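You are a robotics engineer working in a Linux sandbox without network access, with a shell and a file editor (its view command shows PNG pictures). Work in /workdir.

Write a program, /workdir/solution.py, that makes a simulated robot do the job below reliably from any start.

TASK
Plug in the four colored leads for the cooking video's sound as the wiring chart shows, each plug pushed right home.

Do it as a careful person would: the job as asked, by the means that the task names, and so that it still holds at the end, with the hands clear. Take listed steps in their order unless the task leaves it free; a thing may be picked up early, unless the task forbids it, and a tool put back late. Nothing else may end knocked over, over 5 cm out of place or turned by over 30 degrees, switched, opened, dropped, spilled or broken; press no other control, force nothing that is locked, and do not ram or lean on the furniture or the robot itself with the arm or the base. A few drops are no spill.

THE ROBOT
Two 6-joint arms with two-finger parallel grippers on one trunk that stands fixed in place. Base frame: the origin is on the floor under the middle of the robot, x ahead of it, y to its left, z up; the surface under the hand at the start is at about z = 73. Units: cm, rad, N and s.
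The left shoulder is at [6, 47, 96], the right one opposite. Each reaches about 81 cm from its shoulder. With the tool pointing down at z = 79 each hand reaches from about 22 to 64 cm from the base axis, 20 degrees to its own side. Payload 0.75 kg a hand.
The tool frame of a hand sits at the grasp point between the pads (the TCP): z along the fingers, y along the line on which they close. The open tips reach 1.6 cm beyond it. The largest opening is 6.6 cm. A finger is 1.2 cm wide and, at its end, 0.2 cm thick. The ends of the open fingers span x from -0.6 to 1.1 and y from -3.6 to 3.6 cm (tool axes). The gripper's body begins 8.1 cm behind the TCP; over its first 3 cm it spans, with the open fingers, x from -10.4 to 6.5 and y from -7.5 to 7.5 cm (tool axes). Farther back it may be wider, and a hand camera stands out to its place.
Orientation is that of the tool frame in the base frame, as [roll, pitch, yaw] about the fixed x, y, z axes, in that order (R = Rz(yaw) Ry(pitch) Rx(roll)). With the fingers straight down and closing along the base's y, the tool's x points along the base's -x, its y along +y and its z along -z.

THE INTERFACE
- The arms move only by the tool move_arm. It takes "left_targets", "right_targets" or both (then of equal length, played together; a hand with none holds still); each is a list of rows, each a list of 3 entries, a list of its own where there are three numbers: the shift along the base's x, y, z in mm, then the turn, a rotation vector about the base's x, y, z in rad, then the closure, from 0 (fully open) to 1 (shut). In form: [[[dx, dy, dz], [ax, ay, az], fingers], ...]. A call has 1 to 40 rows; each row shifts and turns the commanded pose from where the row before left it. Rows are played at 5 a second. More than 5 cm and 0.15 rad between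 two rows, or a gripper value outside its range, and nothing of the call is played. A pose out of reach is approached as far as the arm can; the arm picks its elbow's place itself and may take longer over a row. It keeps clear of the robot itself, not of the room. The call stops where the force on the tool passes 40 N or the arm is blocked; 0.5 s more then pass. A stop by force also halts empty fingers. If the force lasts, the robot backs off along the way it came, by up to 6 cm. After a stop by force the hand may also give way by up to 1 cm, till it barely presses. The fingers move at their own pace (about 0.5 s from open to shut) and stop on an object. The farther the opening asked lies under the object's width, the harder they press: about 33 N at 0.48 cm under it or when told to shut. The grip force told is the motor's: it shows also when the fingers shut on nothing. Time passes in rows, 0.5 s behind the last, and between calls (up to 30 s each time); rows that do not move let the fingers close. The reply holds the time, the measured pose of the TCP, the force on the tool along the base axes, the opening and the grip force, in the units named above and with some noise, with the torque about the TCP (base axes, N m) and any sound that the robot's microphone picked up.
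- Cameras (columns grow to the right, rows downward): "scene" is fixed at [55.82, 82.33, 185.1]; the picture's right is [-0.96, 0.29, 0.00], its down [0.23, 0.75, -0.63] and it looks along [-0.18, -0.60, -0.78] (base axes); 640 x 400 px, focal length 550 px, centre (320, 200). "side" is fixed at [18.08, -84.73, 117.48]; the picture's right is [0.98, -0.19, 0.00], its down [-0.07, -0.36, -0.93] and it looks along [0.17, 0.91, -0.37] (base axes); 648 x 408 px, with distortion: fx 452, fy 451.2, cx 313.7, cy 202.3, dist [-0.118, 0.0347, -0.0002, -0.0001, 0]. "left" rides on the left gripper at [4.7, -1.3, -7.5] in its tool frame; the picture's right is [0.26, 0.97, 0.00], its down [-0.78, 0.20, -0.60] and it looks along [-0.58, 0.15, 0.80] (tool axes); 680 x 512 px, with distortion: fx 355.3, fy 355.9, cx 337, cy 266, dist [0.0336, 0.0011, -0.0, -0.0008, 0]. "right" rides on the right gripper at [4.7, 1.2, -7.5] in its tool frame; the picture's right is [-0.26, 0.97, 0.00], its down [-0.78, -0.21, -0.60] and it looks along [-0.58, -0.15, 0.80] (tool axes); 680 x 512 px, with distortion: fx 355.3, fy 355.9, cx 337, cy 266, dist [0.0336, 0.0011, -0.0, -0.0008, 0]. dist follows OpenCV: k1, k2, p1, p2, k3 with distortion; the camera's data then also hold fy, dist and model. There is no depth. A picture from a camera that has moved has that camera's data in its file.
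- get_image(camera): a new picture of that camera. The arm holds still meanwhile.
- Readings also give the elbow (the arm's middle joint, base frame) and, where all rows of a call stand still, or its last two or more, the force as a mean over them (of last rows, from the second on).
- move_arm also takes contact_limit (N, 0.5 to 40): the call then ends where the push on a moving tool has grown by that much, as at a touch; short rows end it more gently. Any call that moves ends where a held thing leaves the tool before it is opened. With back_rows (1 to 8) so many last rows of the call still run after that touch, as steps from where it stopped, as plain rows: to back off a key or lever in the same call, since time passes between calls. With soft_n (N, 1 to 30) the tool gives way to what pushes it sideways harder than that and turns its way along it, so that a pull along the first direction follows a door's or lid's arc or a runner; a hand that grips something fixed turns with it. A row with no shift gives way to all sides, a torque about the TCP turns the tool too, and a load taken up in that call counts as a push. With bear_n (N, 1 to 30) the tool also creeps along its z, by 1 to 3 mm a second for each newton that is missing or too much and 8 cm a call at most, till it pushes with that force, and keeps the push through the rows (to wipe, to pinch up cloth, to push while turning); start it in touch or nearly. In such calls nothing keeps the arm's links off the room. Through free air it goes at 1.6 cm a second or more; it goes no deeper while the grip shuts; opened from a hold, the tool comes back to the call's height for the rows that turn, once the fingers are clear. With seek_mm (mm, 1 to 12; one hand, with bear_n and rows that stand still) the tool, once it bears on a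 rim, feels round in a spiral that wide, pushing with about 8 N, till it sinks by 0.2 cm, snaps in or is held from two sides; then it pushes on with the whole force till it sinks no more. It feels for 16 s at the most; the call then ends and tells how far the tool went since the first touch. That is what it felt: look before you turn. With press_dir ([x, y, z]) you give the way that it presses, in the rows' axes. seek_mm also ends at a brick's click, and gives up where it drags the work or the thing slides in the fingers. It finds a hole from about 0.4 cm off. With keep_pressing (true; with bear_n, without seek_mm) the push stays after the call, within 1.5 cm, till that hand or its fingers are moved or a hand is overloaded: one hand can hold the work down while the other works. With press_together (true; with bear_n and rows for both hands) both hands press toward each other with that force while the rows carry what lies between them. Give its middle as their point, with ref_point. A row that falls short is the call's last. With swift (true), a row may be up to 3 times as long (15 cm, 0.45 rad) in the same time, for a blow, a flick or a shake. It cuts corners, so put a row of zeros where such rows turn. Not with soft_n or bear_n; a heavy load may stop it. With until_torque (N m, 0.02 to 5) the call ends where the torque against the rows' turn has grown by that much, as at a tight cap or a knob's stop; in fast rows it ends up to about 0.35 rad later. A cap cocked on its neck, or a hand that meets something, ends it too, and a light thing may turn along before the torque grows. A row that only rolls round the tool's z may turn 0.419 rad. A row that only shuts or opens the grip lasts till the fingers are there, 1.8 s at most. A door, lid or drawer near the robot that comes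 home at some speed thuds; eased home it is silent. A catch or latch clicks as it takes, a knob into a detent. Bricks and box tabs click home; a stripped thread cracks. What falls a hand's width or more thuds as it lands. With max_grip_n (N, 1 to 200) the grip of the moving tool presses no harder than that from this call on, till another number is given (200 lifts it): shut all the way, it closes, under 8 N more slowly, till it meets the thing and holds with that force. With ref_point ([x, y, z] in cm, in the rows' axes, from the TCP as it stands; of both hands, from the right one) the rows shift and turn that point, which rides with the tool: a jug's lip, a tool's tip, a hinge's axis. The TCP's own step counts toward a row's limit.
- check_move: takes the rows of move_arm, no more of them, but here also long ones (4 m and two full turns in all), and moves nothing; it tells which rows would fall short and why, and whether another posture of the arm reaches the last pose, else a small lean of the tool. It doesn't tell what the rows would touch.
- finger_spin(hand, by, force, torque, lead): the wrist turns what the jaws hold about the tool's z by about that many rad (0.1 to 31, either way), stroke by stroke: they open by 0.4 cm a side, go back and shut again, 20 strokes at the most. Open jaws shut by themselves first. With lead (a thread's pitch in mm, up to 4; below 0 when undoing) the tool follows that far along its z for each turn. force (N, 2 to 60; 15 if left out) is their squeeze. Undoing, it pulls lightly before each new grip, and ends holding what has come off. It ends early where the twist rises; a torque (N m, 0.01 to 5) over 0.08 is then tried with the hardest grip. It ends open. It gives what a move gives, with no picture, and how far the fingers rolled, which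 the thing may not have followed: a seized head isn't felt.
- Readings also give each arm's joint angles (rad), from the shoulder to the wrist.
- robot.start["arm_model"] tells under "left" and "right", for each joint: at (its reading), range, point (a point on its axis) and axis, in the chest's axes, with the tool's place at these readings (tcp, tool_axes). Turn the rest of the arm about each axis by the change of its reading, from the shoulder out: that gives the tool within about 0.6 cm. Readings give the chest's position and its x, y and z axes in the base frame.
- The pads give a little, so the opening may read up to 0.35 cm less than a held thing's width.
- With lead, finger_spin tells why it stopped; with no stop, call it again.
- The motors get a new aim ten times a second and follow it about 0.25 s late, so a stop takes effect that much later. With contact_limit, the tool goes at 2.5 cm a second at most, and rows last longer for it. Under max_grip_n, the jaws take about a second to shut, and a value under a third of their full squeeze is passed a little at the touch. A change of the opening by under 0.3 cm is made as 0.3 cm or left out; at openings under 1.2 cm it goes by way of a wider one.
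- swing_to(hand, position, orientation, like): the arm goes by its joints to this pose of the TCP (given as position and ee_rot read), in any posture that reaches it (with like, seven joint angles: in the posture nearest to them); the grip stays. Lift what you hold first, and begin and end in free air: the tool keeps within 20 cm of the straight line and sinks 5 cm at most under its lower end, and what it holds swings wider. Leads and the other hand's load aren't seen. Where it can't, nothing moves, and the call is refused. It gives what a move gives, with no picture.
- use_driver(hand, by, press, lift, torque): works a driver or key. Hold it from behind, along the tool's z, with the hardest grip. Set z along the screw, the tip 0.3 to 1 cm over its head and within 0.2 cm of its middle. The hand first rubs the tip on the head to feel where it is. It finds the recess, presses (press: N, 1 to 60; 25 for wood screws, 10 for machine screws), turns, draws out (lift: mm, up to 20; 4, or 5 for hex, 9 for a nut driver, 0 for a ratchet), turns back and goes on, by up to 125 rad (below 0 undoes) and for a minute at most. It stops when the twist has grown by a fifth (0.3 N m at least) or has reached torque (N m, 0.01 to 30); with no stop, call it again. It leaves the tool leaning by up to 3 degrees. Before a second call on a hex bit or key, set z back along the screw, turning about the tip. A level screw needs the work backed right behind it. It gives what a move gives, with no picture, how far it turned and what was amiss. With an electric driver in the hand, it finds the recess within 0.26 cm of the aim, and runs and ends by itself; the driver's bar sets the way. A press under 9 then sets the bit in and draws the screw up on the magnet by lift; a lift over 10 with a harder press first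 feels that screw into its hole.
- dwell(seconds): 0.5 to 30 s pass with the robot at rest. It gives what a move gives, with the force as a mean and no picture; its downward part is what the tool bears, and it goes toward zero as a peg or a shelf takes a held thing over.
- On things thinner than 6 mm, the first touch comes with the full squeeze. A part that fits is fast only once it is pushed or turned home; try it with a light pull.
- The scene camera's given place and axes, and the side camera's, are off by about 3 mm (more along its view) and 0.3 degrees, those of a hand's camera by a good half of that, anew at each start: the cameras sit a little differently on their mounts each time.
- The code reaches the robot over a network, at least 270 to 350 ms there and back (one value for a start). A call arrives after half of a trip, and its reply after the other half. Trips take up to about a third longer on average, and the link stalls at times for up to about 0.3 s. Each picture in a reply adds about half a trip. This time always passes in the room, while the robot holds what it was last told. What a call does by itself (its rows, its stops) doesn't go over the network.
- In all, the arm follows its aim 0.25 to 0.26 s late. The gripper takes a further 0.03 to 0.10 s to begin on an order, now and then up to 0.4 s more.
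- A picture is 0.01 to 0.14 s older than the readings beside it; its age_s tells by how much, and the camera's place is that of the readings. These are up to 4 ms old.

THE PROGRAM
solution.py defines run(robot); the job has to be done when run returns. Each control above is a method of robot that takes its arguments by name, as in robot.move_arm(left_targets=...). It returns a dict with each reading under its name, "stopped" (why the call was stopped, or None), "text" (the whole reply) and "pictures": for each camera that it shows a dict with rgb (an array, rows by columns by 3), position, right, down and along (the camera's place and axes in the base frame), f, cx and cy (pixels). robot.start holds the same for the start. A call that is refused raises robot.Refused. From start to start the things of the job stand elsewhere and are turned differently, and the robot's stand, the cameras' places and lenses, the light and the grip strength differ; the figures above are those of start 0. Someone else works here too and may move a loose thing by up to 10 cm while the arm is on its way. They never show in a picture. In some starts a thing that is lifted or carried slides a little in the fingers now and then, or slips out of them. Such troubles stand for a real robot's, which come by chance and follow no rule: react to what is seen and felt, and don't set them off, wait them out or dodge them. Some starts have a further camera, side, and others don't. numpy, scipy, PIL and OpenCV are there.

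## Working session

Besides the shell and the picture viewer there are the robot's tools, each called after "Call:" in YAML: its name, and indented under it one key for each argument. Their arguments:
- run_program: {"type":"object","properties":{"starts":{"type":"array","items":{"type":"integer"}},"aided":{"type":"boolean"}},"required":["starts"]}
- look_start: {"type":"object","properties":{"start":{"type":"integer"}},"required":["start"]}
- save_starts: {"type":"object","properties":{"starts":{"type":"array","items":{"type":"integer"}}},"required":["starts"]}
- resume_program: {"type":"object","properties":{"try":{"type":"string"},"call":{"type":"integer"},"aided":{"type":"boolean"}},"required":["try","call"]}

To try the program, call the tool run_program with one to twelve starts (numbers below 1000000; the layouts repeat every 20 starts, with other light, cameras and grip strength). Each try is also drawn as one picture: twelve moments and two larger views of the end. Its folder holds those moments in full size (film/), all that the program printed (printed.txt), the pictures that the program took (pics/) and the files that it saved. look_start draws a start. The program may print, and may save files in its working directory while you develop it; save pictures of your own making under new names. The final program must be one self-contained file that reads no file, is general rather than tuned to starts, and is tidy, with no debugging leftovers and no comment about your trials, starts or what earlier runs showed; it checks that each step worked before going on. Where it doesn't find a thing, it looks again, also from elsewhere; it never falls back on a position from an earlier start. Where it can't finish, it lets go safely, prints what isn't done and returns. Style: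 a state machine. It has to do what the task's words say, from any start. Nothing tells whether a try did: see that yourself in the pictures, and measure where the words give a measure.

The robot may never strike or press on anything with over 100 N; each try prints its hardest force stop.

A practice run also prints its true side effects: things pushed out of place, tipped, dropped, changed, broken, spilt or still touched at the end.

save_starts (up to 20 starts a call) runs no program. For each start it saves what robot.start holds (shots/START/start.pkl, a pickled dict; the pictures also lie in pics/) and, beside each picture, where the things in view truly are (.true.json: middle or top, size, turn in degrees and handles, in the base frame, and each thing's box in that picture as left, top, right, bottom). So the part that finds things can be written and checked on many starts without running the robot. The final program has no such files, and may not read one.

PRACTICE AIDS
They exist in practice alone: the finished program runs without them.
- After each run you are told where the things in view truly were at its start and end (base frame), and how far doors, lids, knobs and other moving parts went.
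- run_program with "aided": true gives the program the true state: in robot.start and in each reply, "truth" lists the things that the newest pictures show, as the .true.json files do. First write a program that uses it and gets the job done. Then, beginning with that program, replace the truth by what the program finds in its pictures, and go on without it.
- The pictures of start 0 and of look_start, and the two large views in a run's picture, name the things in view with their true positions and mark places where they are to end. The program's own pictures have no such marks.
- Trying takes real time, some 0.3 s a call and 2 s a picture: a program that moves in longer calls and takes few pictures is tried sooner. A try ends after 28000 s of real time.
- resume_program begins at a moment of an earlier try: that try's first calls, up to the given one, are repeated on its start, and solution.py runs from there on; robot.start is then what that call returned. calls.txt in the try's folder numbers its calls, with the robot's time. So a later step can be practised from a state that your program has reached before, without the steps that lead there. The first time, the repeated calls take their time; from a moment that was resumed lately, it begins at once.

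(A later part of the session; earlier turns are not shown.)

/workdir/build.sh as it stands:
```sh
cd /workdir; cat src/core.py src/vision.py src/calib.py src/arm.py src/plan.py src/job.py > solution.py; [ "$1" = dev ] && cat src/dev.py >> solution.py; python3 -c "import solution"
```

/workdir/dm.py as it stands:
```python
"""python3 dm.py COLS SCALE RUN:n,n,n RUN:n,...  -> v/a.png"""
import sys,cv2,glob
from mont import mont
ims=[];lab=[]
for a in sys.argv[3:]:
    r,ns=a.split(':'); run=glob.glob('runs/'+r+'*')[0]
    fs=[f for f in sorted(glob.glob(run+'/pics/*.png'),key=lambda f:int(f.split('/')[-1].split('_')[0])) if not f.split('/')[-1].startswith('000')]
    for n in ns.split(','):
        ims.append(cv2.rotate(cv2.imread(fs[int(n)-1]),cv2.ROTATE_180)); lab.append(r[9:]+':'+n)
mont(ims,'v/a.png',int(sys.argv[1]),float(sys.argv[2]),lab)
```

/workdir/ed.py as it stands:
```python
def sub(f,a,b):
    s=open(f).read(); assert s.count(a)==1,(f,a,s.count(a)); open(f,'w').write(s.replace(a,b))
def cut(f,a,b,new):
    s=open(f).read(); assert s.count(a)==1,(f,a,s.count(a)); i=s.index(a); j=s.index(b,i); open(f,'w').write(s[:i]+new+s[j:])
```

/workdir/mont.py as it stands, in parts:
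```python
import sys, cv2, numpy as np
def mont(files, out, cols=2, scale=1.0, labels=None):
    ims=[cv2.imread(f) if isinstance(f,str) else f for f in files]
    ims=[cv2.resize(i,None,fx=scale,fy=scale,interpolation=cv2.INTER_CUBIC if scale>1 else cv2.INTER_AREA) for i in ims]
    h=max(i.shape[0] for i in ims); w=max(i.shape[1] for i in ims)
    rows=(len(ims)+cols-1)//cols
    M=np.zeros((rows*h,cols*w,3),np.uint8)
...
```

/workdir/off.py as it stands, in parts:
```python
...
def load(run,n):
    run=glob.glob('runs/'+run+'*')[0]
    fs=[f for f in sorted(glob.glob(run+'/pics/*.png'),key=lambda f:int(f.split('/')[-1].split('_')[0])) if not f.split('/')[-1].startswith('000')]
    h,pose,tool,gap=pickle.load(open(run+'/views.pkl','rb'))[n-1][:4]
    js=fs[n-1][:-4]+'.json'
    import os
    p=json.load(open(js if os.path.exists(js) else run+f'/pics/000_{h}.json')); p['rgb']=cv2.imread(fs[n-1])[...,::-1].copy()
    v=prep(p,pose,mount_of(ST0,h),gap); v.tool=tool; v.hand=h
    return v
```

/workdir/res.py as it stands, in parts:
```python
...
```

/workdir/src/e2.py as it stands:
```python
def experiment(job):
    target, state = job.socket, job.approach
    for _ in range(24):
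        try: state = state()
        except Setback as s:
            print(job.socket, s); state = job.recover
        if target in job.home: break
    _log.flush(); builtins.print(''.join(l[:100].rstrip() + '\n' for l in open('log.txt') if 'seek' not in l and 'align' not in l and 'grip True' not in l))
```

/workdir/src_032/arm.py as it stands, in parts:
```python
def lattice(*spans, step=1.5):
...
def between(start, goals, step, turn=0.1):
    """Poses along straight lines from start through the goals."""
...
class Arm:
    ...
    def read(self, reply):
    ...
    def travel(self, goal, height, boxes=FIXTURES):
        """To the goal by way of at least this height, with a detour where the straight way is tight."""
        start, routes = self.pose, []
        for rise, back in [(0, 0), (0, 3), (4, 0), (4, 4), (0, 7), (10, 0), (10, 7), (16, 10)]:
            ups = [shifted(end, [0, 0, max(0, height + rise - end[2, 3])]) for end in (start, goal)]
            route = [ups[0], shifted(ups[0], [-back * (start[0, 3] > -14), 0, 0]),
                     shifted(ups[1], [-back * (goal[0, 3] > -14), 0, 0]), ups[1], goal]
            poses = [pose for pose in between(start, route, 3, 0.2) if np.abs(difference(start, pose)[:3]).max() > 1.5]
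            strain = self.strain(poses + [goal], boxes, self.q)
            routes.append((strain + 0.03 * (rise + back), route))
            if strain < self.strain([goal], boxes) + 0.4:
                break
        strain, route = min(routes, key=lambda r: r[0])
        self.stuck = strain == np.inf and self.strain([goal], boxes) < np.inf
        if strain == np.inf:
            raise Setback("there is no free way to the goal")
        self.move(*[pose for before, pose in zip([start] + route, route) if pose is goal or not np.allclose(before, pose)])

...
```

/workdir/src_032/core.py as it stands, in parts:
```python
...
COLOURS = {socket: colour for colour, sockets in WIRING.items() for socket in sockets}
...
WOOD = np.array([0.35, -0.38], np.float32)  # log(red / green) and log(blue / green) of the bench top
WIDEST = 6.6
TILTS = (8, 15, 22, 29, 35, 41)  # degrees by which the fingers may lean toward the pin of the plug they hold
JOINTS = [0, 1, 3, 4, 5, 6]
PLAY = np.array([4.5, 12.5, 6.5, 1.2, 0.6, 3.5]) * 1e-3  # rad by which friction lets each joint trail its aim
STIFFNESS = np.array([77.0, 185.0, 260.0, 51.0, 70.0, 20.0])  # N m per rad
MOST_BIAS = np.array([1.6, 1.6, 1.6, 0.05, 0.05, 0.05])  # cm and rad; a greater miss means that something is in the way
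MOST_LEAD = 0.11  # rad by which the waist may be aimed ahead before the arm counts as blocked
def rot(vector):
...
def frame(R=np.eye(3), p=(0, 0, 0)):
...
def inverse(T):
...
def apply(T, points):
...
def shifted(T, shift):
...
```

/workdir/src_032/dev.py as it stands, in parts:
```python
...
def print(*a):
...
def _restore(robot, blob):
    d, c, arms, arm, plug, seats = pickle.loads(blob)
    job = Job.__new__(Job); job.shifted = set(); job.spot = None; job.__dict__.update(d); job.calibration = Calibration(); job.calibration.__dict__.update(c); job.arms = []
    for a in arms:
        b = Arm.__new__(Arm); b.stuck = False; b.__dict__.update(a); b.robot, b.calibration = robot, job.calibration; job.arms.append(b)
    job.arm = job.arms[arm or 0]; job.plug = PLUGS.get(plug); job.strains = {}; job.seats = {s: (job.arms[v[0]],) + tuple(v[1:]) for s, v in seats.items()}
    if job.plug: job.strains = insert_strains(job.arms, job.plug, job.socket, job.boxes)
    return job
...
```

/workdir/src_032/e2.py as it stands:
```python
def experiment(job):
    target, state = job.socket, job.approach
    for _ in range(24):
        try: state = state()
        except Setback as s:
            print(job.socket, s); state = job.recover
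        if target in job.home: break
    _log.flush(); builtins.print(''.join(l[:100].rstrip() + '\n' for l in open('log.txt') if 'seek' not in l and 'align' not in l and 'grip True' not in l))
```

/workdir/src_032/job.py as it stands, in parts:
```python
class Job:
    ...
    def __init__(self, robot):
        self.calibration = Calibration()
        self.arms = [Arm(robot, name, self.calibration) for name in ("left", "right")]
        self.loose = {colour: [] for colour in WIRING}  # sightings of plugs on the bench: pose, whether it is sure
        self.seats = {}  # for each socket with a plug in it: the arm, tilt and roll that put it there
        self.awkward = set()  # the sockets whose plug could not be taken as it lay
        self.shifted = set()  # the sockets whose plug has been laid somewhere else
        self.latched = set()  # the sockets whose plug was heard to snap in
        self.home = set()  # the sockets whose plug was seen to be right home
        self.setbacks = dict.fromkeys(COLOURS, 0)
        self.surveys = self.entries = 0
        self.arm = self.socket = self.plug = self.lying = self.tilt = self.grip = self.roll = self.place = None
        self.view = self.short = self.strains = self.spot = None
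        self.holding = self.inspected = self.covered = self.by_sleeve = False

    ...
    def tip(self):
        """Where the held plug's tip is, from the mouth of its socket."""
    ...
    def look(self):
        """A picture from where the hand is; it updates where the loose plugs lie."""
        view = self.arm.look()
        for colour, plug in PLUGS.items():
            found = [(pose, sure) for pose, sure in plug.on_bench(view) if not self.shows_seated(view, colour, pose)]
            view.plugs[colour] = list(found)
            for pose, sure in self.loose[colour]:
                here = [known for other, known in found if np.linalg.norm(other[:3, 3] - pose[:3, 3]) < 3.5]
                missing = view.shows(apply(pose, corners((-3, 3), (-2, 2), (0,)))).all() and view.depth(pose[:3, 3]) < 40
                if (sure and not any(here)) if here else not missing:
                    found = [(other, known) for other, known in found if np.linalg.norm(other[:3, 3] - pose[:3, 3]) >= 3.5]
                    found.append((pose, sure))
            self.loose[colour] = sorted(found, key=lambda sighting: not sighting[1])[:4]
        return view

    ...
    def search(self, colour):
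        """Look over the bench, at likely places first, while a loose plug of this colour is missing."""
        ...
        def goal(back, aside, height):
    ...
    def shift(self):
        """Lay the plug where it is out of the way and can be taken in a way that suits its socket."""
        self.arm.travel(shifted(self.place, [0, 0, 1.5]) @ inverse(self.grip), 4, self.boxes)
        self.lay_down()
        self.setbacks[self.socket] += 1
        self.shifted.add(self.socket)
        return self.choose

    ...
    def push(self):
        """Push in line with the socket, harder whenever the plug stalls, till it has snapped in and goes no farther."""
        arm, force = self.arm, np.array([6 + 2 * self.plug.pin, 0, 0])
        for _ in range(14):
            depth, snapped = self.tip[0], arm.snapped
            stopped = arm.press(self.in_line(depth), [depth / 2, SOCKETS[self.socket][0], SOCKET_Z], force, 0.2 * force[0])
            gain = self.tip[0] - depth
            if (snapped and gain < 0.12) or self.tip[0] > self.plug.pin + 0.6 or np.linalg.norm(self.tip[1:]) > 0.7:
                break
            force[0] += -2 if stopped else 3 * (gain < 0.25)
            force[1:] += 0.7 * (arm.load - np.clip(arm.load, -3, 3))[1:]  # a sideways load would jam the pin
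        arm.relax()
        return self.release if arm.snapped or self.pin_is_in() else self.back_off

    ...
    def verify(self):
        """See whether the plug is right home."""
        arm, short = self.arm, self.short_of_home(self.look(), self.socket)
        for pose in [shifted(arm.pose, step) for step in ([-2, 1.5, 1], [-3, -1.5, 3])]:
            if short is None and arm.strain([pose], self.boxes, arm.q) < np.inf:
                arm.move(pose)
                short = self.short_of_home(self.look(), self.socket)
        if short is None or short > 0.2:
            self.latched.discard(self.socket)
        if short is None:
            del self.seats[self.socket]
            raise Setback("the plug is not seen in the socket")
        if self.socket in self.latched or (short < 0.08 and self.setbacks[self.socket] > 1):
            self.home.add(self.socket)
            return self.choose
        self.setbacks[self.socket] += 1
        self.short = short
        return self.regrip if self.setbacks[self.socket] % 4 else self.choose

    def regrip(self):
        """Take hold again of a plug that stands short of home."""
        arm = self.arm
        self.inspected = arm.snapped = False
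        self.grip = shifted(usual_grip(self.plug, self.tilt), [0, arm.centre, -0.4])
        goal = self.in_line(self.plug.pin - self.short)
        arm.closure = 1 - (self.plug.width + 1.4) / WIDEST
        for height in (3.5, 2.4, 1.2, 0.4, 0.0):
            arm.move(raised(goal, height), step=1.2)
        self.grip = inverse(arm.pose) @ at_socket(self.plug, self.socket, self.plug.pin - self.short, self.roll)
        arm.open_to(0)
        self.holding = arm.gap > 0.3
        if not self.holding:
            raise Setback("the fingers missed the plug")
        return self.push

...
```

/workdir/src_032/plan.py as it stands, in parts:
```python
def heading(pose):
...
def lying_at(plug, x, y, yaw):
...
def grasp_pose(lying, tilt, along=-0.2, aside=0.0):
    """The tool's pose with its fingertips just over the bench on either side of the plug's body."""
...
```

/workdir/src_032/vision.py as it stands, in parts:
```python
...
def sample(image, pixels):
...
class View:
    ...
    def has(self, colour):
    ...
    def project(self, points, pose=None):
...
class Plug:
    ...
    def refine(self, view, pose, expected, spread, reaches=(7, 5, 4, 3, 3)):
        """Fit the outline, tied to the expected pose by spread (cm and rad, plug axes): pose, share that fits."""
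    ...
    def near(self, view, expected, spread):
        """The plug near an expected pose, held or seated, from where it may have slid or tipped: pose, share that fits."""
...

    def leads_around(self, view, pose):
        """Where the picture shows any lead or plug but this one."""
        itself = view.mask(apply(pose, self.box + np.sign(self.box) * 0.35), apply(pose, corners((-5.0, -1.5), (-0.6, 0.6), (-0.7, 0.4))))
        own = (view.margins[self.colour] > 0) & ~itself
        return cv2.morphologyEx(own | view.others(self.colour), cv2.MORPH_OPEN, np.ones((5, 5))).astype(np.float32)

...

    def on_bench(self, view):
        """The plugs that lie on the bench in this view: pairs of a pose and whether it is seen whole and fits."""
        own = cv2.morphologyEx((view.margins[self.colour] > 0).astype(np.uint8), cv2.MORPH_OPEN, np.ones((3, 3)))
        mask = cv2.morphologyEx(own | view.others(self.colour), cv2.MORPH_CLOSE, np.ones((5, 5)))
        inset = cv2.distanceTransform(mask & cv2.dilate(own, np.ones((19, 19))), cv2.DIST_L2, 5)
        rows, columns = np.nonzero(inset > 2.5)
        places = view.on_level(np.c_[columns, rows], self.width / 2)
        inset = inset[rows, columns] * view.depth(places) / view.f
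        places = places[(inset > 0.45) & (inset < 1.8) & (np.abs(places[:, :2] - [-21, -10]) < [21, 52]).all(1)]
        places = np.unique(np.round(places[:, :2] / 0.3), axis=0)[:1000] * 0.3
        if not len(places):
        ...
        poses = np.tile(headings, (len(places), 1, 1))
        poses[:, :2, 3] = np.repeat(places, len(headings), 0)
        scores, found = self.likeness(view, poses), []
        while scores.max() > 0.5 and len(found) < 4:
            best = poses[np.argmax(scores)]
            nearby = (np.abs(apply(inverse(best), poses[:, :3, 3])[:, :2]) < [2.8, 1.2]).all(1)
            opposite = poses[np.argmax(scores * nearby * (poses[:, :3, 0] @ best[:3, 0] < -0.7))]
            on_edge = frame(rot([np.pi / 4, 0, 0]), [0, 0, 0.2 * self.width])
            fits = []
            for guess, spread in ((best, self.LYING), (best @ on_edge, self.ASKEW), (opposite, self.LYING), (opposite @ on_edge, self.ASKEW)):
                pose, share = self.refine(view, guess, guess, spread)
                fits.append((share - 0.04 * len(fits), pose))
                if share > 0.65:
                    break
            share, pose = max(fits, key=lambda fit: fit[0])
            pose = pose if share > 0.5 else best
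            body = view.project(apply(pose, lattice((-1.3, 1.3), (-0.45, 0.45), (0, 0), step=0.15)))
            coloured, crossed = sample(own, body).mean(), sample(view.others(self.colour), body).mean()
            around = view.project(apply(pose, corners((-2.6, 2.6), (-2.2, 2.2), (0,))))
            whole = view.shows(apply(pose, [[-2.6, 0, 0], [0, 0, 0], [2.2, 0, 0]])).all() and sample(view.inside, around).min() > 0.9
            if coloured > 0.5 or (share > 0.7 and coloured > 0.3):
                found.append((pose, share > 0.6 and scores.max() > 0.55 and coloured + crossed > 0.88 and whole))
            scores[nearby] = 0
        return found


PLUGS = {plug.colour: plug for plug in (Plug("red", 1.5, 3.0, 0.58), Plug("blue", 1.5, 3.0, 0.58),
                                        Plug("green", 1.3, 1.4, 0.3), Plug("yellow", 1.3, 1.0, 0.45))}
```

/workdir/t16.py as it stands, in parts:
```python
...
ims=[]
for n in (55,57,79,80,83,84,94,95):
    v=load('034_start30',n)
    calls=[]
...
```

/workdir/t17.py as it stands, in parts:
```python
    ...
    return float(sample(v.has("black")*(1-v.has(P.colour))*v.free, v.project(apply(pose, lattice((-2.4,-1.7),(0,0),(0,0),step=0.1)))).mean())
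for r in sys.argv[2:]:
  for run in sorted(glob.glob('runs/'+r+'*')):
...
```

View /workdir/v/a.png

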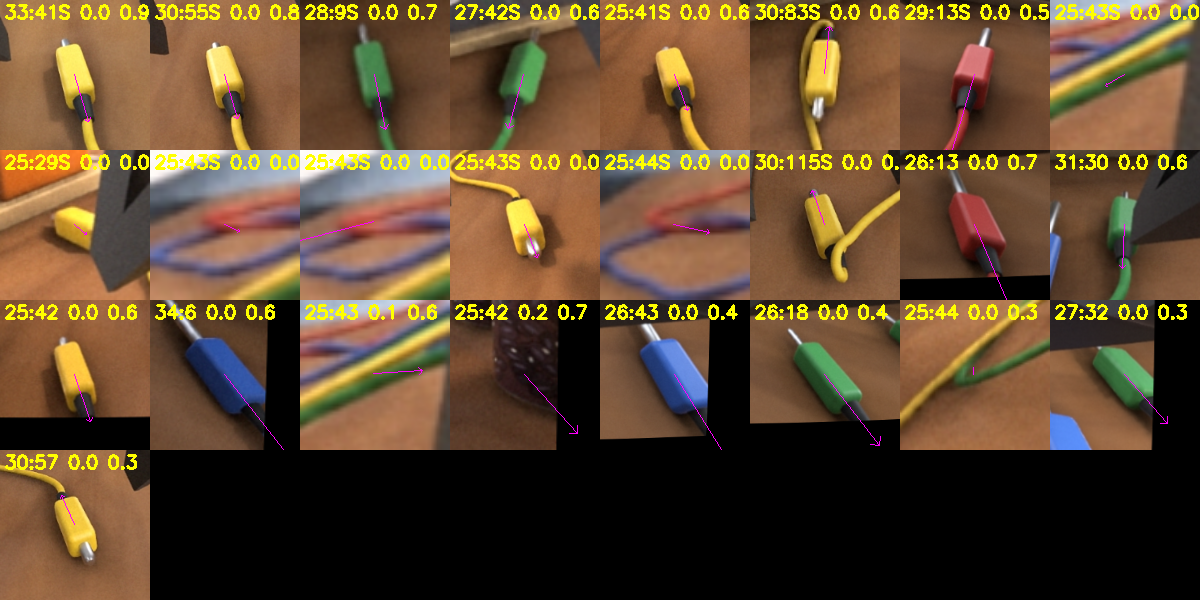

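```bash
cd /workdir && cat > p1.py <<'E'
from ed import *
sub('src/vision.py','''    def leads_around(self''','''    def sleeve_seen(self, view, pose):
        """How black the picture is where a plug at this pose has its sleeve."""
        probes = view.project(apply(pose, lattice((-2.4, -1.7), (0, 0), (0, 0), step=0.1)))
        return sample(view.has("black") * (1 - view.has(self.colour)) * view.free, probes).mean()

    def leads_around(self''')
sub('src/vision.py','''                fits.append((share - 0.04 * len(fits), pose))
                if share > 0.65:
                    break
            share, pose = max(fits, key=lambda fit: fit[0])
            pose = pose if share > 0.5 else best
''','''                fits.append((share - 0.04 * len(fits), pose, spread))
                if share > 0.65:
                    break
            share, pose, spread = max(fits, key=lambda fit: fit[0])
            if share <= 0.5:
                pose = best
            elif self.sleeve_seen(view, pose @ END_FOR_END) > self.sleeve_seen(view, pose) + 0.15:
                pose, share = self.refine(view, pose @ END_FOR_END, pose @ END_FOR_END, spread)
''')
sub('src/vision.py','''                found.append((pose, share > 0.6 and scores.max() > 0.55 and coloured + crossed > 0.88 and whole))''',
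'''                fitting = share > 0.6 and scores.max() > 0.55 and coloured + crossed > 0.88
                found.append((pose, fitting and whole and self.sleeve_seen(view, pose) > 0.15))''')
sub('src/core.py','''WIDEST = 6.6
''','''WIDEST = 6.6
END_FOR_END = np.diag([-1.0, -1.0, 1.0, 1.0])
''')
sub('src/arm.py','''        start, routes = self.pose, []
''','''        start, routes = self.pose, []
        turn = np.arctan2(-goal[0, 1], goal[1, 1]) - np.arctan2(-start[0, 1], start[1, 1])
''')
sub('src/arm.py','''            poses = [pose for pose in between(start, route, 3, 0.2)''','''            if abs(turn) > 2.5:  # the wrist cannot turn the fingers through the backward heading
                route.insert(2, frame(rot([0, 0, turn / 2]) @ start[:3, :3], (route[1][:3, 3] + route[2][:3, 3]) / 2))
            poses = [pose for pose in between(start, route, 3, 0.2)''')
sub('src/job.py','''        self.arm.travel(shifted(self.place, [0, 0, 1.5]) @ inverse(self.grip), 4, self.boxes)''',
'''        self.arm.travel(shifted(grasp_pose(self.place, self.tilt, -2.7 if self.by_sleeve else -0.2), [0, 0, 1.5]), 4, self.boxes)''')
sub('src/job.py','''        if short is None or short > 0.2:''','''        if short is None or short > 0.3:''')
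E
python3 p1.py && sed -i 's/^for r in sys.argv\[2:\]:/for r in sys.argv[2:]:/' t17.py && (OMP_NUM_THREADS=1 timeout 560 python3 t17.py d1.pkl 033 034_start22 034_start23 034_start25 & OMP_NUM_THREADS=1 timeout 560 python3 t17.py d2.pkl 034_start26 034_start28 034_start29 034_start3; wait); python3 t18.py; python3 t9.py new 033 034_start2; sh lg.sh 034_start2 034_start3[1-5] | grep -v " push " | cut -c1-150
```

```text
1243 675
True [  0   0   0   0   0   0   1   1  23 650]
False [  0   0   0   1  11 130  16  17  45 348]
0
242 [0.07 0.41 0.16 1.19 0.27 2.34] unsure 207 time 28.17290949821472
[('start41', 9, 'yellow', array([-21., -34.]), -10, False), ('start26', 9, 'yellow', array([-20., -29.]), 179, False)]
== runs/034_start22
[34 c155 t287] mixer LINE right tilt 22 at [ -8.8 -15.    0.7] -38
[38 c176 t333]    grip True [ 0.02 -0.07  1.12] pitch -11.0 share 0.85 ring False gap 1.19 tip [ 0.08  0.37 -0.55]
[38 c176 t333]    MISS from [-0.3   0.02 -0.05] to [ 0.08  0.37 -0.55]
[39 c179 t338]    grip True [ 0.04 -0.07  1.1 ] pitch -10.8 share 0.91 ring True gap 1.19 tip [-2.51  1.05 -0.28]
[40 c186 t359]    grip True [ 0.04 -0.11  1.09] pitch -15.2 share 0.81 ring False gap 1.19 tip [ 1.13  0.   -0.09]
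[41 c202 t401]    grip True [ 0.15 -0.07  1.12] pitch -17.7 share 0.85 ring False gap 1.19 tip [ 1.3   0.02 -0.13]
[42 c206 t407]    short mixer LINE 0.23 share 0.92
[42 c206 t407] !! regrip mixer LINE
[53 c278 t555] battery 12 V right tilt 29 at [-17.8 -46.4   0.8] -10
[54 c280 t560] !! battery 12 V: the plug does not lie as it did
[55 c285 t567] battery 12 V right tilt 29 at [-17.4 -45.7   0.7] -78
[68 c331 t669] end dict_values([0, 0, 0, 0, 1, 0, 0, 1])
== runs/034_start23
[22 c90 t173] red microphone OUT left tilt 8 at [-8.7 25.7  0.8] -20
[23 c92 t177] !! red microphone OUT: the plug does not lie as it did
[29 c129 t249] mixer MIC 2 right tilt 35 at [-7.2 -7.4  0.8] 23
[30 c131 t253] !! mixer MIC 2: the plug does not lie as it did
[31 c137 t266] mixer MIC 2 left tilt 29 at [-7.1 -6.9  0.8] -17
[41 c205 t408] monitor AUDIO right tilt 15 at [ -6.3 -28.3   0.7] 37
[42 c207 t412] !! monitor AUDIO: the plug does not lie as it did
[53 c266 t526] battery 12 V right tilt 15 at [ -7.8 -43.    0.7] 35
[54 c268 t530] !! battery 12 V: the plug does not lie as it did
[55 c273 t537] battery 12 V right tilt 29 at [ -7.5 -42.3   0.7] -44
[65 c312 t619]    short mixer LINE -0.15 share 0.76
[68 c319 t634] end dict_values([1, 0, 0, 1, 0, 1, 0, 1])
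== runs/034_start25
[17 c56 t96] mixer MIC 2 right tilt 29 at [-12.8  -3.6   0.8] -10
[38 c175 t311] battery 12 V right tilt 8 at [ -6.1 -48.9   0.7] -11
[39 c177 t316] !! battery 12 V: the plug does not lie as it did
[40 c182 t324] battery 12 V right tilt 41 at [ -5.9 -48.4   0.7] -57
[41 c184 t328] !! battery 12 V: the plug does not lie as it did
[42 c189 t336] battery 12 V right tilt 41 at [ -5.9 -48.4   0.8] 124
[42 c189 t336] !! battery 12 V: there is no free way to the goal
[42 c194 t345]    UNWIND [ 0.5   0.21  2.31 -1.09  0.88  2.3 ] [ 0.47 -0.35  2.06 -0.    1.47  0.47] False
[42 c194 t345] battery 12 V right tilt 41 at [ -5.9 -48.4   0.8] 124
[43 c196 t351] !! battery 12 V: the plug does not lie as it did
[44 c202 t366] mixer MIC 1 left tilt -10 at [-23.1  13.    0.7] -53 ('->', array([-13.  ,  16.99]), np.float64(0.0), 'ROOM')
[45 c204 t369] !! mixer MIC 1: the plug does not lie as it did
[46 c209 t377] blue microphone OUT left tilt 41 at [-11.3   4.3   0.8] -14
[52 c249 t458]    short blue microphone OUT 0.97 share 0.90
[52 c249 t458] !! regrip blue microphone OUT
[59 c303 t569] battery 12 V right tilt 41 at [ -5.9 -48.4   0.8] -56
[72 c354 t670] end dict_values([0, 1, 1, 0, 0, 0, 0, 2])
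== runs/034_start26
[42 c209 t418] mixer MIC 1 left tilt 8 at [-14.1  10.4   0.7] -7 ('->', array([-13.  ,  16.35]), np.float64(25.0), 'ROOM')
[51 c260 t509] mixer MIC 1 left tilt 29 at [-12.5  16.4   0.8] 12
[64 c310 t612] end dict_values([0, 1, 0, 0, 0, 0, 0, 0])
== runs/034_start28
[17 c57 t98] mixer MIC 2 left tilt 29 at [-10.8  -5.4   0.8] 8
[37 c180 t337] battery 12 V right tilt 35 at [-11.8 -46.8   0.8] -10
[38 c182 t342] !! battery 12 V: the plug does not lie as it did
[44 c215 t413] mixer MIC 1 left tilt 8 at [-12.7  12.1   0.8] -2 ('->', array([-13.  ,  17.08]), np.float64(25.0), 'ROOM')
[52 c263 t495] mixer MIC 1 left tilt 29 at [-12.3  17.    0.8] 18
[65 c310 t589] end dict_values([0, 1, 0, 0, 0, 0, 0, 1])
== runs/034_start29
[12 c27 t47] red microphone OUT left tilt 41 at [-10.7  17.5   0.8] -8
[13 c29 t50] !! red microphone OUT: the plug does not lie as it did
[14 c34 t57] !! red microphone OUT: the plug lies out of reach
[15 c37 t63] red microphone OUT left tilt 41 at [-10.8  17.7   0.8] -7
[20 c69 t128]    short red microphone OUT -0.13 share 0.88
[25 c98 t198] blue microphone OUT left tilt 29 at [-7.  -2.7  0.8] -2 ('->', array([-9.  ,  0.25]), np.float64(0.0), 'ROOM')
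[28 c114 t221] mixer MIC 2 left tilt 35 at [ -6.9 -10.8   0.7] -2
[38 c180 t352] mixer POWER right tilt 8 at [-10.5 -33.6   0.7] 32 ('->', array([ -9.  , -36.64]), np.float64(-25.0), 'ROOM')
[51 c257 t516] mixer MIC 1 left tilt 8 at [-11.8   9.7   0.8] -7 ('->', array([-13.  ,  16.66]), np.float64(25.0), 'ROOM')
[59 c306 t610] mixer MIC 1 left tilt 29 at [-12.7  16.7   0.8] 23
[72 c353 t704] end dict_values([2, 1, 1, 0, 0, 0, 1, 0])
== runs/034_start31
[34 c160 t303] mixer LINE left tilt 35 at [ -7.4 -19.2   0.7] -34
[38 c181 t350]    MISS from [-0.23 -0.02  0.01] to [ 0.11 -0.42 -1.56]
[51 c260 t496] battery 12 V right tilt 15 at [ -5.6 -50.7   0.7] 34
[52 c262 t501] !! battery 12 V: the plug does not lie as it did
[53 c267 t508] battery 12 V right tilt 22 at [ -5.7 -49.2   0.7] -67
[66 c312 t607] end dict_values([0, 0, 0, 0, 0, 0, 0, 1])
== runs/034_start32
[17 c57 t100] mixer MIC 2 left tilt 29 at [-12.1  -3.6   0.8] 31
[18 c59 t104] !! mixer MIC 2: the plug does not lie as it did
[29 c139 t248] red microphone OUT left tilt 8 at [-12.4  27.1   0.8] -4
[30 c141 t253] !! red microphone OUT: the plug does not lie as it did
[46 c231 t444] mixer POWER right tilt 8 at [-12.4 -32.7   0.7] -10 ('->', array([-13.  , -36.72]), np.float64(-25.0), 'ROOM')
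[55 c276 t527] mixer POWER right tilt 29 at [-12.3 -36.6   0.8] -10
[68 c322 t620] end dict_values([1, 0, 0, 1, 0, 0, 1, 0])
== runs/034_start33
[38 c179 t320] battery 12 V right tilt 8 at [ -8.8 -52.2   0.7] 8
[39 c181 t325] !! battery 12 V: the plug does not lie as it did
[40 c186 t332] battery 12 V right tilt 22 at [ -8.7 -50.6   0.7] -73
[41 c188 t337] !! battery 12 V: the plug does not lie as it did
[47 c221 t397] mixer MIC 1 left tilt 0 at [-13.1  14.6   0.8] 16 ('->', array([-13. ,  25.6]), np.float64(25.0), 'ROOM')
[55 c271 t493] mixer MIC 1 left tilt 29 at [-12.6  25.5   0.9] 30
[56 c273 t497]    way in [(1, 0), (0, -1.5)] True
[68 c322 t592] end dict_values([0, 1, 0, 0, 0, 0, 0, 2])
== runs/034_start34
[12 c27 t48] blue microphone OUT left tilt 41 at [-9.8  9.6  0.8] 21
[14 c37 t62]    grip False [0.07 0.   1.41] pitch 0.0 share 0.56 ring False gap 1.38 tip [-5.47  1.25 -1.88]
[27 c117 t220] red microphone OUT left tilt 35 at [-9.8 28.5  0.8] 9
[28 c119 t225] !! red microphone OUT: the plug does not lie as it did
[50 c237 t464] mixer POWER right tilt 35 at [-17.7 -36.1   0.7] 12
[51 c239 t468] !! mixer POWER: the plug does not lie as it did
[52 c244 t475] mixer POWER right tilt 41 at [-15.4 -27.3   0.7] 69
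[65 c290 t572] end dict_values([1, 0, 0, 0, 0, 0, 1, 0])
== runs/034_start35
[22 c110 t204] red microphone OUT left tilt 8 at [-9.7 24.1  0.8] -30
[23 c112 t209] !! red microphone OUT: the plug does not lie as it did
[51 c264 t510] battery 12 V right tilt 8 at [ -8.5 -51.7   0.7] -14
[52 c266 t515] !! battery 12 V: the plug does not lie as it did
[53 c271 t522] battery 12 V right tilt 29 at [ -8.2 -50.4   0.7] -74
[66 c318 t619] end dict_values([1, 0, 0, 0, 0, 0, 0, 1])Traceback (most recent call last):
  File "/workdir/t18.py", line 14, in <module>
    mont(ims,'v/a.png',8,1.0,lab)
    ~~~~^^^^^^^^^^^^^^^^^^^^^^^^^
  File "/workdir/mont.py", line 5, in mont
    h=max(i.shape[0] for i in ims); w=max(i.shape[1] for i in ims)
ValueError: max() iterable argument is empty
```

```bash
cd /workdir && python3 res.py 034_start30 | cut -c1-100; python3 - <<'E'
import pickle
print([k for k in pickle.load(open('runs/034_start30/states.pkl','rb')) if 250<k[0]<460])
E
python3 res.py 034_start30 376 approach e2
```

```text
runs/034_start30 [(26, 'choose'), (27, 'approach'), (37, 'carry'), (38, 'align'), (46, 'enter'), (48
[(253, 'verify'), (254, 'choose'), (254, 'approach'), (256, 'recover'), (261, 'choose'), (261, 'approach'), (263, 'recover'), (268, 'choose'), (268, 'approach'), (268, 'recover'), (273, 'choose'), (273, 'approach'), (284, 'carry'), (285, 'align'), (309, 'enter'), (313, 'align'), (328, 'enter'), (332, 'align'), (346, 'enter'), (350, 'align'), (365, 'enter'), (369, 'recover'), (376, 'choose'), (376, 'approach'), (386, 'recover'), (392, 'choose'), (394, 'approach'), (405, 'carry'), (406, 'align'), (428, 'enter'), (431, 'recover'), (435, 'verify'), (440, 'recover'), (441, 'choose'), (443, 'approach'), (453, 'recover'), (458, 'choose')]
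```

Call:
resume_program:
  try: "034_start30"
  call: 376

```text
start 30: the program ran to its end; ended at 857 s after 47 calls; force stops 3, the hardest at 40 N; side effects: none; picture: runs/035_start30/film.png
truly, at the start (base frame, cm): red lead middle [30.7, 29.9, 73.3]; red plug middle [42.0, 35.8, 73.7], turned -81.0 degrees; red plug middle [43.3, 27.9, 73.7], turned -81.0 degrees; blue lead middle [28.1, 1.1, 73.3]; blue plug middle [38.6, 8.4, 73.7], turned -73.0 degrees; blue plug middle [40.9, 0.8, 73.7], turned -73.0 degrees; green lead middle [35.0, -22.2, 73.3]; green plug middle [43.9, -14.2, 73.6], turned -68.0 degrees; green plug middle [47.0, -21.6, 73.6], turned -68.0 degrees; yellow lead middle [27.8, -38.4, 73.2]; yellow plug middle [37.3, -31.5, 73.6], turned -74.0 degrees; yellow plug middle [39.5, -39.2, 73.6], turned -74.0 degrees; mixer line knob middle [57.0, -4.1, 81.4], turned to 0.0 degrees (shut 0.0, open 270.0); mixer phones knob middle [57.0, -0.1, 81.4], turned to 0.0 degrees (shut 0.0, open 270.0); second mixer knob middle [57.0, 3.8, 81.4], turned to 0.0 degrees (shut 0.0, open 270.0); first mixer knob middle [57.0, 7.8, 81.4], turned to 0.0 degrees (shut 0.0, open 270.0)
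truly, at the end (base frame, cm): red lead middle [40.6, 19.1, 75.0]; red plug middle [52.3, 30.0, 77.6], turned -90.0 degrees; red plug middle [52.3, 9.0, 77.6], turned -90.0 degrees; blue lead middle [40.4, 12.3, 74.9]; blue plug middle [52.3, 19.0, 77.6], turned -90.0 degrees; blue plug middle [52.3, 4.0, 77.6], turned -90.0 degrees; green lead middle [40.4, -13.0, 74.9]; green plug middle [51.5, -6.0, 77.6], turned -90.0 degrees; green plug middle [51.5, -20.3, 77.6], turned -90.0 degrees; yellow lead middle [38.6, -16.4, 74.3]; yellow plug middle [51.1, -11.0, 77.5], turned -89.0 degrees; yellow plug middle [43.3, -25.8, 74.1], turned -41.0 degrees; mixer line knob middle [57.0, -4.1, 81.4], turned to 0.0 degrees (shut 0.0, open 270.0); bean jar middle [30.6, -52.5, 78.2], turned -107.0 degrees; mixer phones knob middle [57.0, -0.1, 81.4], turned to 0.0 degrees (shut 0.0, open 270.0); second mixer knob middle [57.0, 3.8, 81.4], turned to 0.0 degrees (shut 0.0, open 270.0)
truly, parts that move: mixer line knob turns from 0 (shut) to 270 (open) degrees: 0 at the start, 0 to 0 on the way, 0 at the end; mixer phones knob turns from 0 (shut) to 270 (open) degrees: 0 at the start, 0 to 0 on the way, 0 at the end; second mixer knob turns from 0 (shut) to 270 (open) degrees: 0 at the start, 0 to 0 on the way, 0 at the end; first mixer knob turns from 0 (shut) to 270 (open) degrees: 0 at the start, 0 to 0 on the way, 0 at the end
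[0 c376 t0] battery 12 V right tilt 0 at [ -8.7 -43.3   0.8] 165 ('->', array([ -9.  , -43.27]), np.
[1 c378 t768]    way in [(0, 0), (0, 1.5)] True
[1 c384 t778] !! battery 12 V the fingers closed to 1.69 cm, not on the plug alone
[2 c390 t786] battery 12 V right tilt 0 at [ -9.  -43.1   1. ] 163 ('->', array([ -9.  , -37.09]), n
[3 c392 t791]    way in [(0, 0), (0, 1.5)] True
[4 c405 t818] battery 12 V right tilt 29 at [ -9.4 -34.8   1.2] 68
[5 c407 t825] !! battery 12 V the plug does not lie as it did
[6 c412 t833] battery 12 V right tilt 35 at [ -9.4 -34.6   1.2] 65
[7 c414 t838] !! battery 12 V the plug does not lie as it did
```

```bash
cd /workdir && python3 - <<'E'
import glob,re,numpy as np,collections
rows=[]
for f in sorted(glob.glob('runs/03[034]*/log.txt')+glob.glob('runs/026*/log.txt')):
    last=None
    for l in open(f):
        if '   push ' in l: last=l
        m=re.search(r'short (.*) (\S+) share',l)
        if m and last and m[2]!='None':
            ps=re.findall(r'(\d+):(\S+?)\((.*?)\)(\*?)',last)
            if ps and ps[-1][3]: rows.append((f[5:16],m[1],float(m[2]),int(ps[-1][0]),last[last.index('push'):].strip()[-100:]))
            last=None
for kind in ('POWER|12 V','LINE|AUDIO','MIC|micro'):
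    for lo,hi in ((0,12),(12,18),(18,50)):
        a=[r[2] for r in rows if re.search(kind,r[1]) and lo<=r[3]<hi]
        if a: print(kind,lo,hi,len(a),np.percentile(a,[0,50,90,100]).round(2))
for r in rows:
    if r[2]>0.08: print(r)
E
python3 dm.py 3 0.62 035_start30:2,3,4,5,6,7
```

```text
POWER|12 V 0 12 57 [-0.13  0.    0.08  0.13]
POWER|12 V 12 18 1 [0.01 0.01 0.01 0.01]
POWER|12 V 18 50 2 [-0.08 -0.04 -0.01  0.  ]
LINE|AUDIO 0 12 38 [-0.05 -0.02  0.01  0.05]
LINE|AUDIO 12 18 15 [-0.08 -0.02  0.01  0.07]
LINE|AUDIO 18 50 7 [-0.07 -0.05  0.    0.03]
MIC|micro 12 18 27 [-0.08  0.    0.04  0.06]
MIC|micro 18 50 91 [-0.13 -0.02  0.04  0.11]
('030_start18', 'mixer POWER', 0.13, 8, 'push 8:0.09(20,7,1)* to [0.89 0.05 0.06]')
('030_start21', 'mixer POWER', 0.13, 8, 'push 8:0.10(14,2,0)* to [ 0.88 -0.01 -0.07]')
('030_start24', 'blue microphone OUT', 0.1, 33, ',2,1) 27:0.24(26,2,3) 30:-0.02(25,4,5)* 30:-0.17(30,0,-1)* 33:-0.21(34,0,-3)* to [ 3.17 -0.02  0.04]')
('034_start22', 'red microphone OUT', 0.11, 18, '0,-7) 15:0.70(17,-1,0) 18:0.38(22,-2,0) 18:-0.05(17,0,1)* 18:-0.16(29,-2,-5)* to [ 3.16  0.17 -0.14]')
('034_start30', 'mixer POWER', 0.13, 11, 'push 8:0.14(10,0,-1)* 11:0.14(22,7,1)* to [ 0.84 -0.01 -0.01]')
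('034_start30', 'battery 12 V', 0.12, 8, 'push 8:0.00(13,1,-2)* to [ 1.    0.02 -0.  ]')
('034_start32', 'battery 12 V', 0.1, 8, 'push 8:-0.10(16,1,-11)* 8:-0.15(19,2,-4)* to [ 1.16 -0.01 -0.15]')
```

View /workdir/v/a.png

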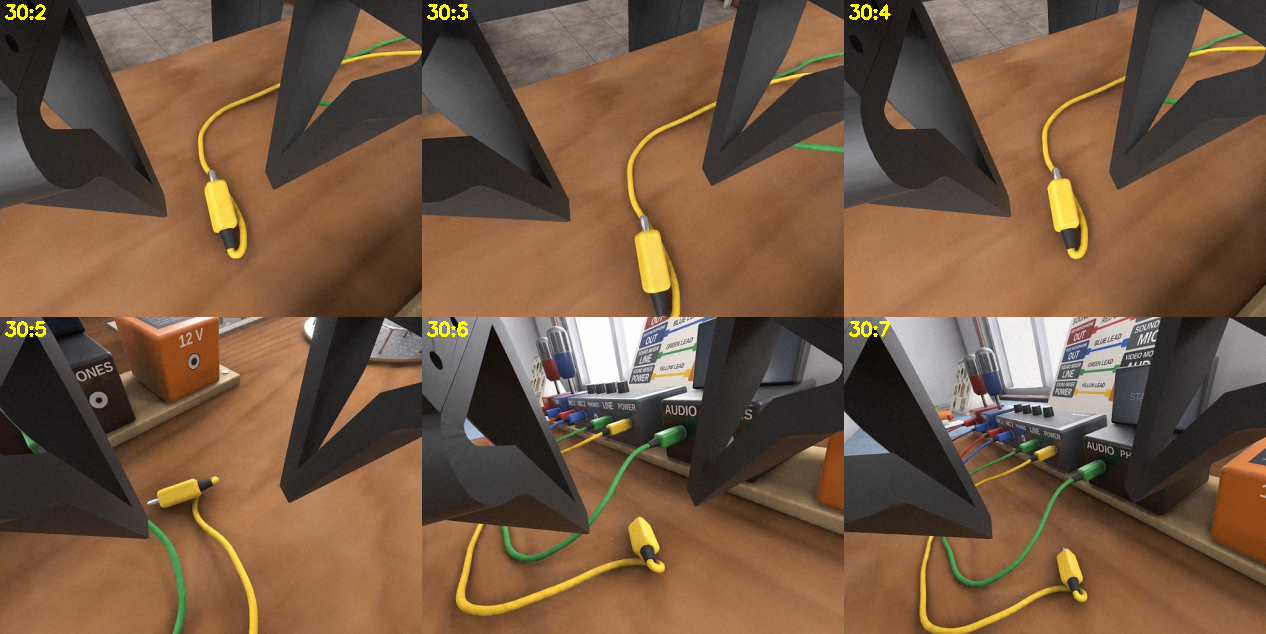

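```bash
cd /workdir && python3 - <<'E'
s=open('off.py').read()
s=s.replace("    h,pose,tool,gap=pickle.load(open(run+'/views.pkl','rb'))[n-1][:4]\n","    V=pickle.load(open(run+'/views.pkl','rb')); h,pose,tool,gap=V[n-1][:4]; fs=fs[len(fs)-len(V):]\n")
open('off.py','w').write(s)
E
sed -i "s/for n in (55,57,79,80,83,84,94,95):/for n in map(int,sys.argv[2:]):/; s/load('034_start30',n)/load(sys.argv[1],n)/" t16.py && python3 t16.py 035_start30 4 5 6 7
```

```text
4 [(array([ -9.4, -34.8,   1.2]), 68, True)]
    [(72, 0.91, False, 70, 0.61, 0.9), (72, 0.72, True, 68, 0.99, 0.8)]
5 [(array([ -8.7, -33.6,   0.6]), 36, False), (array([-0. , -6.3,  0.6]), 156, False)]
    [(36, 0.66, False, 40, 0.25, 0.5), (36, 0.62, True, 35, 0.22, 0.56), (180, 0.56, False, -158, 0.23, 0.54), (180, 0.4, True, -178, 0.16, 0.46), (156, 0.55, False, 151, 0.5, 0.64), (156, 0.29, True, 156, 0.37, 0.68), (0, 0.44, False, -20, 0.36, 0.42), (0, 0.3, True, 2, 0.41, 0.03)]
6 [(array([ -1.8, -11.4,   0.6]), 168, False), (array([ -9.4, -34.6,   1.2]), 65, True)]
    [(168, 0.68, False, 172, 0.46, 0.55), (168, 0.56, True, 169, 0.51, 0.63), (24, 0.51, False, 26, 0.41, 0.24), (24, 0.4, True, 23, 0.51, 0.1), (72, 0.67, False, 73, 0.39, 0.55), (72, 0.75, True, 65, 0.76, 0.82)]
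7 [(array([ -8.7, -33.3,   0.6]), 36, False), (array([-2.4, -6.3,  0.6]), -168, False)]
    [(36, 0.65, False, 37, 0.24, 0.65), (36, 0.57, True, 40, 0.28, 0.63), (180, 0.56, False, -165, 0.22, 0.44), (180, 0.47, True, -176, 0.17, 0.43), (-168, 0.54, False, -165, 0.37, 0.18), (-168, 0.39, True, -169, 0.4, 0.05), (-24, 0.49, False, -8, 0.37, 0.16), (-24, 0.31, True, -17, 0.34, 0.09)]
```

View /workdir/v/a.png

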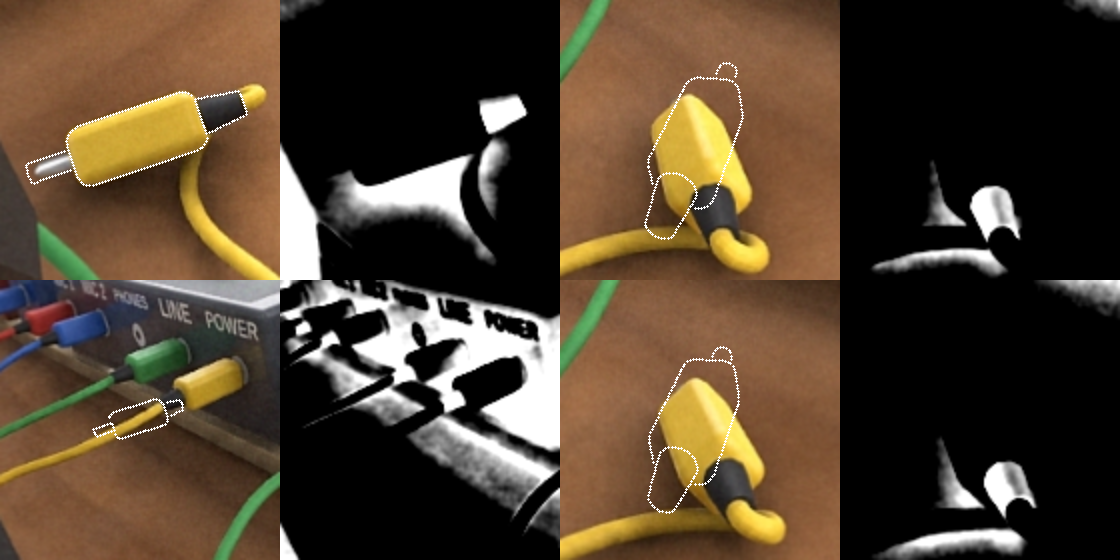

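```bash
cd /workdir && cat > t19.py <<'E'
from off import *
P=PLUGS['yellow']
for a,b in ((4,5),(6,7),(4,7)):
    v=load('035_start30',a); p=[p for p,s in P.on_bench(v) if s][0]
    w=load('035_start30',b); t=time.time(); q,s=P.near(w,p,P.ASKEW); print(p[:3,3],heading(p),q[:3,3],heading(q),q[2,0],s,P.sleeve_seen(w,q),time.time()-t)
    q,s=P.refine(w,p,p,P.ASKEW); print('  refine',q[:3,3],heading(q),s)
    best=lying_at(P,-8.7,-33.5,36); on_edge = frame(rot([np.pi / 4, 0, 0]), [0, 0, 0.2 * P.width])
    for turn in (.4,-.4):
        g=best@frame(rot([0,0,turn]))@on_edge; q,s=P.refine(w,g,g,P.ASKEW); print('  turn',turn,q[:3,3],heading(q),s)
E
python3 t19.py
```

```text
[ -9.39 -34.78   1.16] 67.89140113124816 [ -9.43 -34.69   1.24] 65.12557079484336 -0.16074820398586795 0.9084507042253521 0.57222354 0.7685999870300293
  refine [ -9.43 -34.69   1.24] 65.12017667119251 0.9084507042253521
  turn 0.4 [ -9.3  -34.41   1.15] 63.76857672304198 0.6691729323308271
  turn -0.4 [ -8.69 -33.49   0.89] 12.86054901846472 0.1987179487179487
[ -9.39 -34.56   1.19] 64.57462592293943 [ -9.44 -34.69   1.22] 64.98615416611891 -0.16125396116645324 0.900709219858156 0.5628591 0.8748915195465088
  refine [ -9.45 -34.69   1.23] 65.00746583304397 0.8936170212765957
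  turn 0.4 [ -9.31 -34.4    1.15] 62.394077964024596 0.6090225563909775
  turn -0.4 [ -8.68 -33.45   0.9 ] 14.852563893616727 0.20512820512820512
[ -9.39 -34.78   1.16] 67.89140113124816 [ -9.44 -34.68   1.22] 65.01065668083714 -0.16027133058676063 0.900709219858156 0.5581658 1.0205793380737305
  refine [ -9.44 -34.68   1.21] 64.99990992754302 0.8936170212765957
  turn 0.4 [ -9.31 -34.4    1.15] 62.394077964024596 0.6090225563909775
  turn -0.4 [ -8.68 -33.45   0.9 ] 14.852563893616727 0.20512820512820512
```

```bash
cd /workdir && cat > p2.py <<'E'
from ed import *
sub('src/vision.py','''    def on_bench(self, view):
        """The plugs that lie on the bench in this view: pairs of a pose and whether it is seen whole and fits."""
''','''    def fit_lying(self, view, guesses):
        """The best fit from these pairs of a guess and its spread, with the sleeve at the black end: pose, share that fits."""
        fits = []
        for guess, spread in guesses:
            pose, share = self.refine(view, guess, guess, spread)
            fits.append((share - 0.04 * min(len(fits), 3), pose, spread))
            if share > 0.65:
                break
        share, pose, spread = max(fits, key=lambda fit: fit[0])
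        if share <= 0.5:
            return guesses[0][0], share
        if self.sleeve_seen(view, pose @ END_FOR_END) > self.sleeve_seen(view, pose) + 0.15:
            return self.refine(view, pose @ END_FOR_END, pose @ END_FOR_END, spread)
        return pose, share

    def on_bench(self, view, hint=None):
        """The plugs that lie on the bench in this view: pairs of a pose and whether it is seen whole and fits."""
''')
cut('src/vision.py','''            fits = []
            for guess, spread in ((best, self.LYING)''','''            body = view.project(apply(pose, lattice((-1.3''','''            guesses = [(best, self.LYING), (best @ on_edge, self.ASKEW), (opposite, self.LYING), (opposite @ on_edge, self.ASKEW)]
            if hint is not None and np.linalg.norm(hint[:3, 3] - best[:3, 3]) < 3:
                guesses += [(hint, self.ASKEW)] + [(best @ frame(rot([0, 0, turn])) @ on_edge, self.ASKEW) for turn in (0.4, -0.4)]
            pose, share = self.fit_lying(view, guesses)
''')
sub('src/job.py','plug.on_bench(view) if','plug.on_bench(view, self.lying) if')
sub('src/job.py','''        self.setbacks = dict.fromkeys(COLOURS, 0)
''','''        self.setbacks, self.regrips = dict.fromkeys(COLOURS, 0), dict.fromkeys(COLOURS, 0)
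''')
sub('src/job.py','''            depth, snapped = self.tip[0], arm.snapped
''','''            depth, snapped = self.tip[0], arm.snapped
            force[0] = max(force[0], FIRM * snapped)
''')
sub('src/core.py','''MOST_BIAS =''','''FIRM = 18.0  # N; the least push that takes a plug from its snap to its stop
MOST_BIAS =''')
sub('src/job.py','''        if self.socket in self.latched or (short < 0.08 and self.setbacks[self.socket] > 1):
''','''        latched, regrips = self.socket in self.latched, self.regrips[self.socket]
        if (latched or regrips) and short < 0.12 + 0.06 * regrips * latched:
''')
sub('src/job.py','''        self.inspected = arm.snapped = False
''','''        self.regrips[self.socket] += 1
        self.inspected = arm.snapped = False
''')
sub('src/dev.py','job.shifted = set();','job.shifted = set(); job.regrips = dict.fromkeys(COLOURS, 0);')
sub('src/e2.py','range(24)','range(40)')
E
python3 p2.py && sed -n '/def on_bench/,/^PLUGS/p' src/vision.py | tail -26 && python3 res.py 034_start30 376 approach e2
```

```text
            return []
        headings = np.array([frame(rot([0, 0, a]), [0, 0, self.width / 2]) for a in np.radians(range(0, 360, 12))])
        poses = np.tile(headings, (len(places), 1, 1))
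        poses[:, :2, 3] = np.repeat(places, len(headings), 0)
        scores, found = self.likeness(view, poses), []
        while scores.max() > 0.5 and len(found) < 4:
            best = poses[np.argmax(scores)]
            nearby = (np.abs(apply(inverse(best), poses[:, :3, 3])[:, :2]) < [2.8, 1.2]).all(1)
            opposite = poses[np.argmax(scores * nearby * (poses[:, :3, 0] @ best[:3, 0] < -0.7))]
            on_edge = frame(rot([np.pi / 4, 0, 0]), [0, 0, 0.2 * self.width])
            guesses = [(best, self.LYING), (best @ on_edge, self.ASKEW), (opposite, self.LYING), (opposite @ on_edge, self.ASKEW)]
            if hint is not None and np.linalg.norm(hint[:3, 3] - best[:3, 3]) < 3:
                guesses += [(hint, self.ASKEW)] + [(best @ frame(rot([0, 0, turn])) @ on_edge, self.ASKEW) for turn in (0.4, -0.4)]
            pose, share = self.fit_lying(view, guesses)
            body = view.project(apply(pose, lattice((-1.3, 1.3), (-0.45, 0.45), (0, 0), step=0.15)))
            coloured, crossed = sample(own, body).mean(), sample(view.others(self.colour), body).mean()
            around = view.project(apply(pose, corners((-2.6, 2.6), (-2.2, 2.2), (0,))))
            whole = view.shows(apply(pose, [[-2.6, 0, 0], [0, 0, 0], [2.2, 0, 0]])).all() and sample(view.inside, around).min() > 0.9
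            if coloured > 0.5 or (share > 0.7 and coloured > 0.3):
                fitting = share > 0.6 and scores.max() > 0.55 and coloured + crossed > 0.88
                found.append((pose, fitting and whole and self.sleeve_seen(view, pose) > 0.15))
            scores[nearby] = 0
        return found


PLUGS = {plug.colour: plug for plug in (Plug("red", 1.5, 3.0, 0.58), Plug("blue", 1.5, 3.0, 0.58),
```

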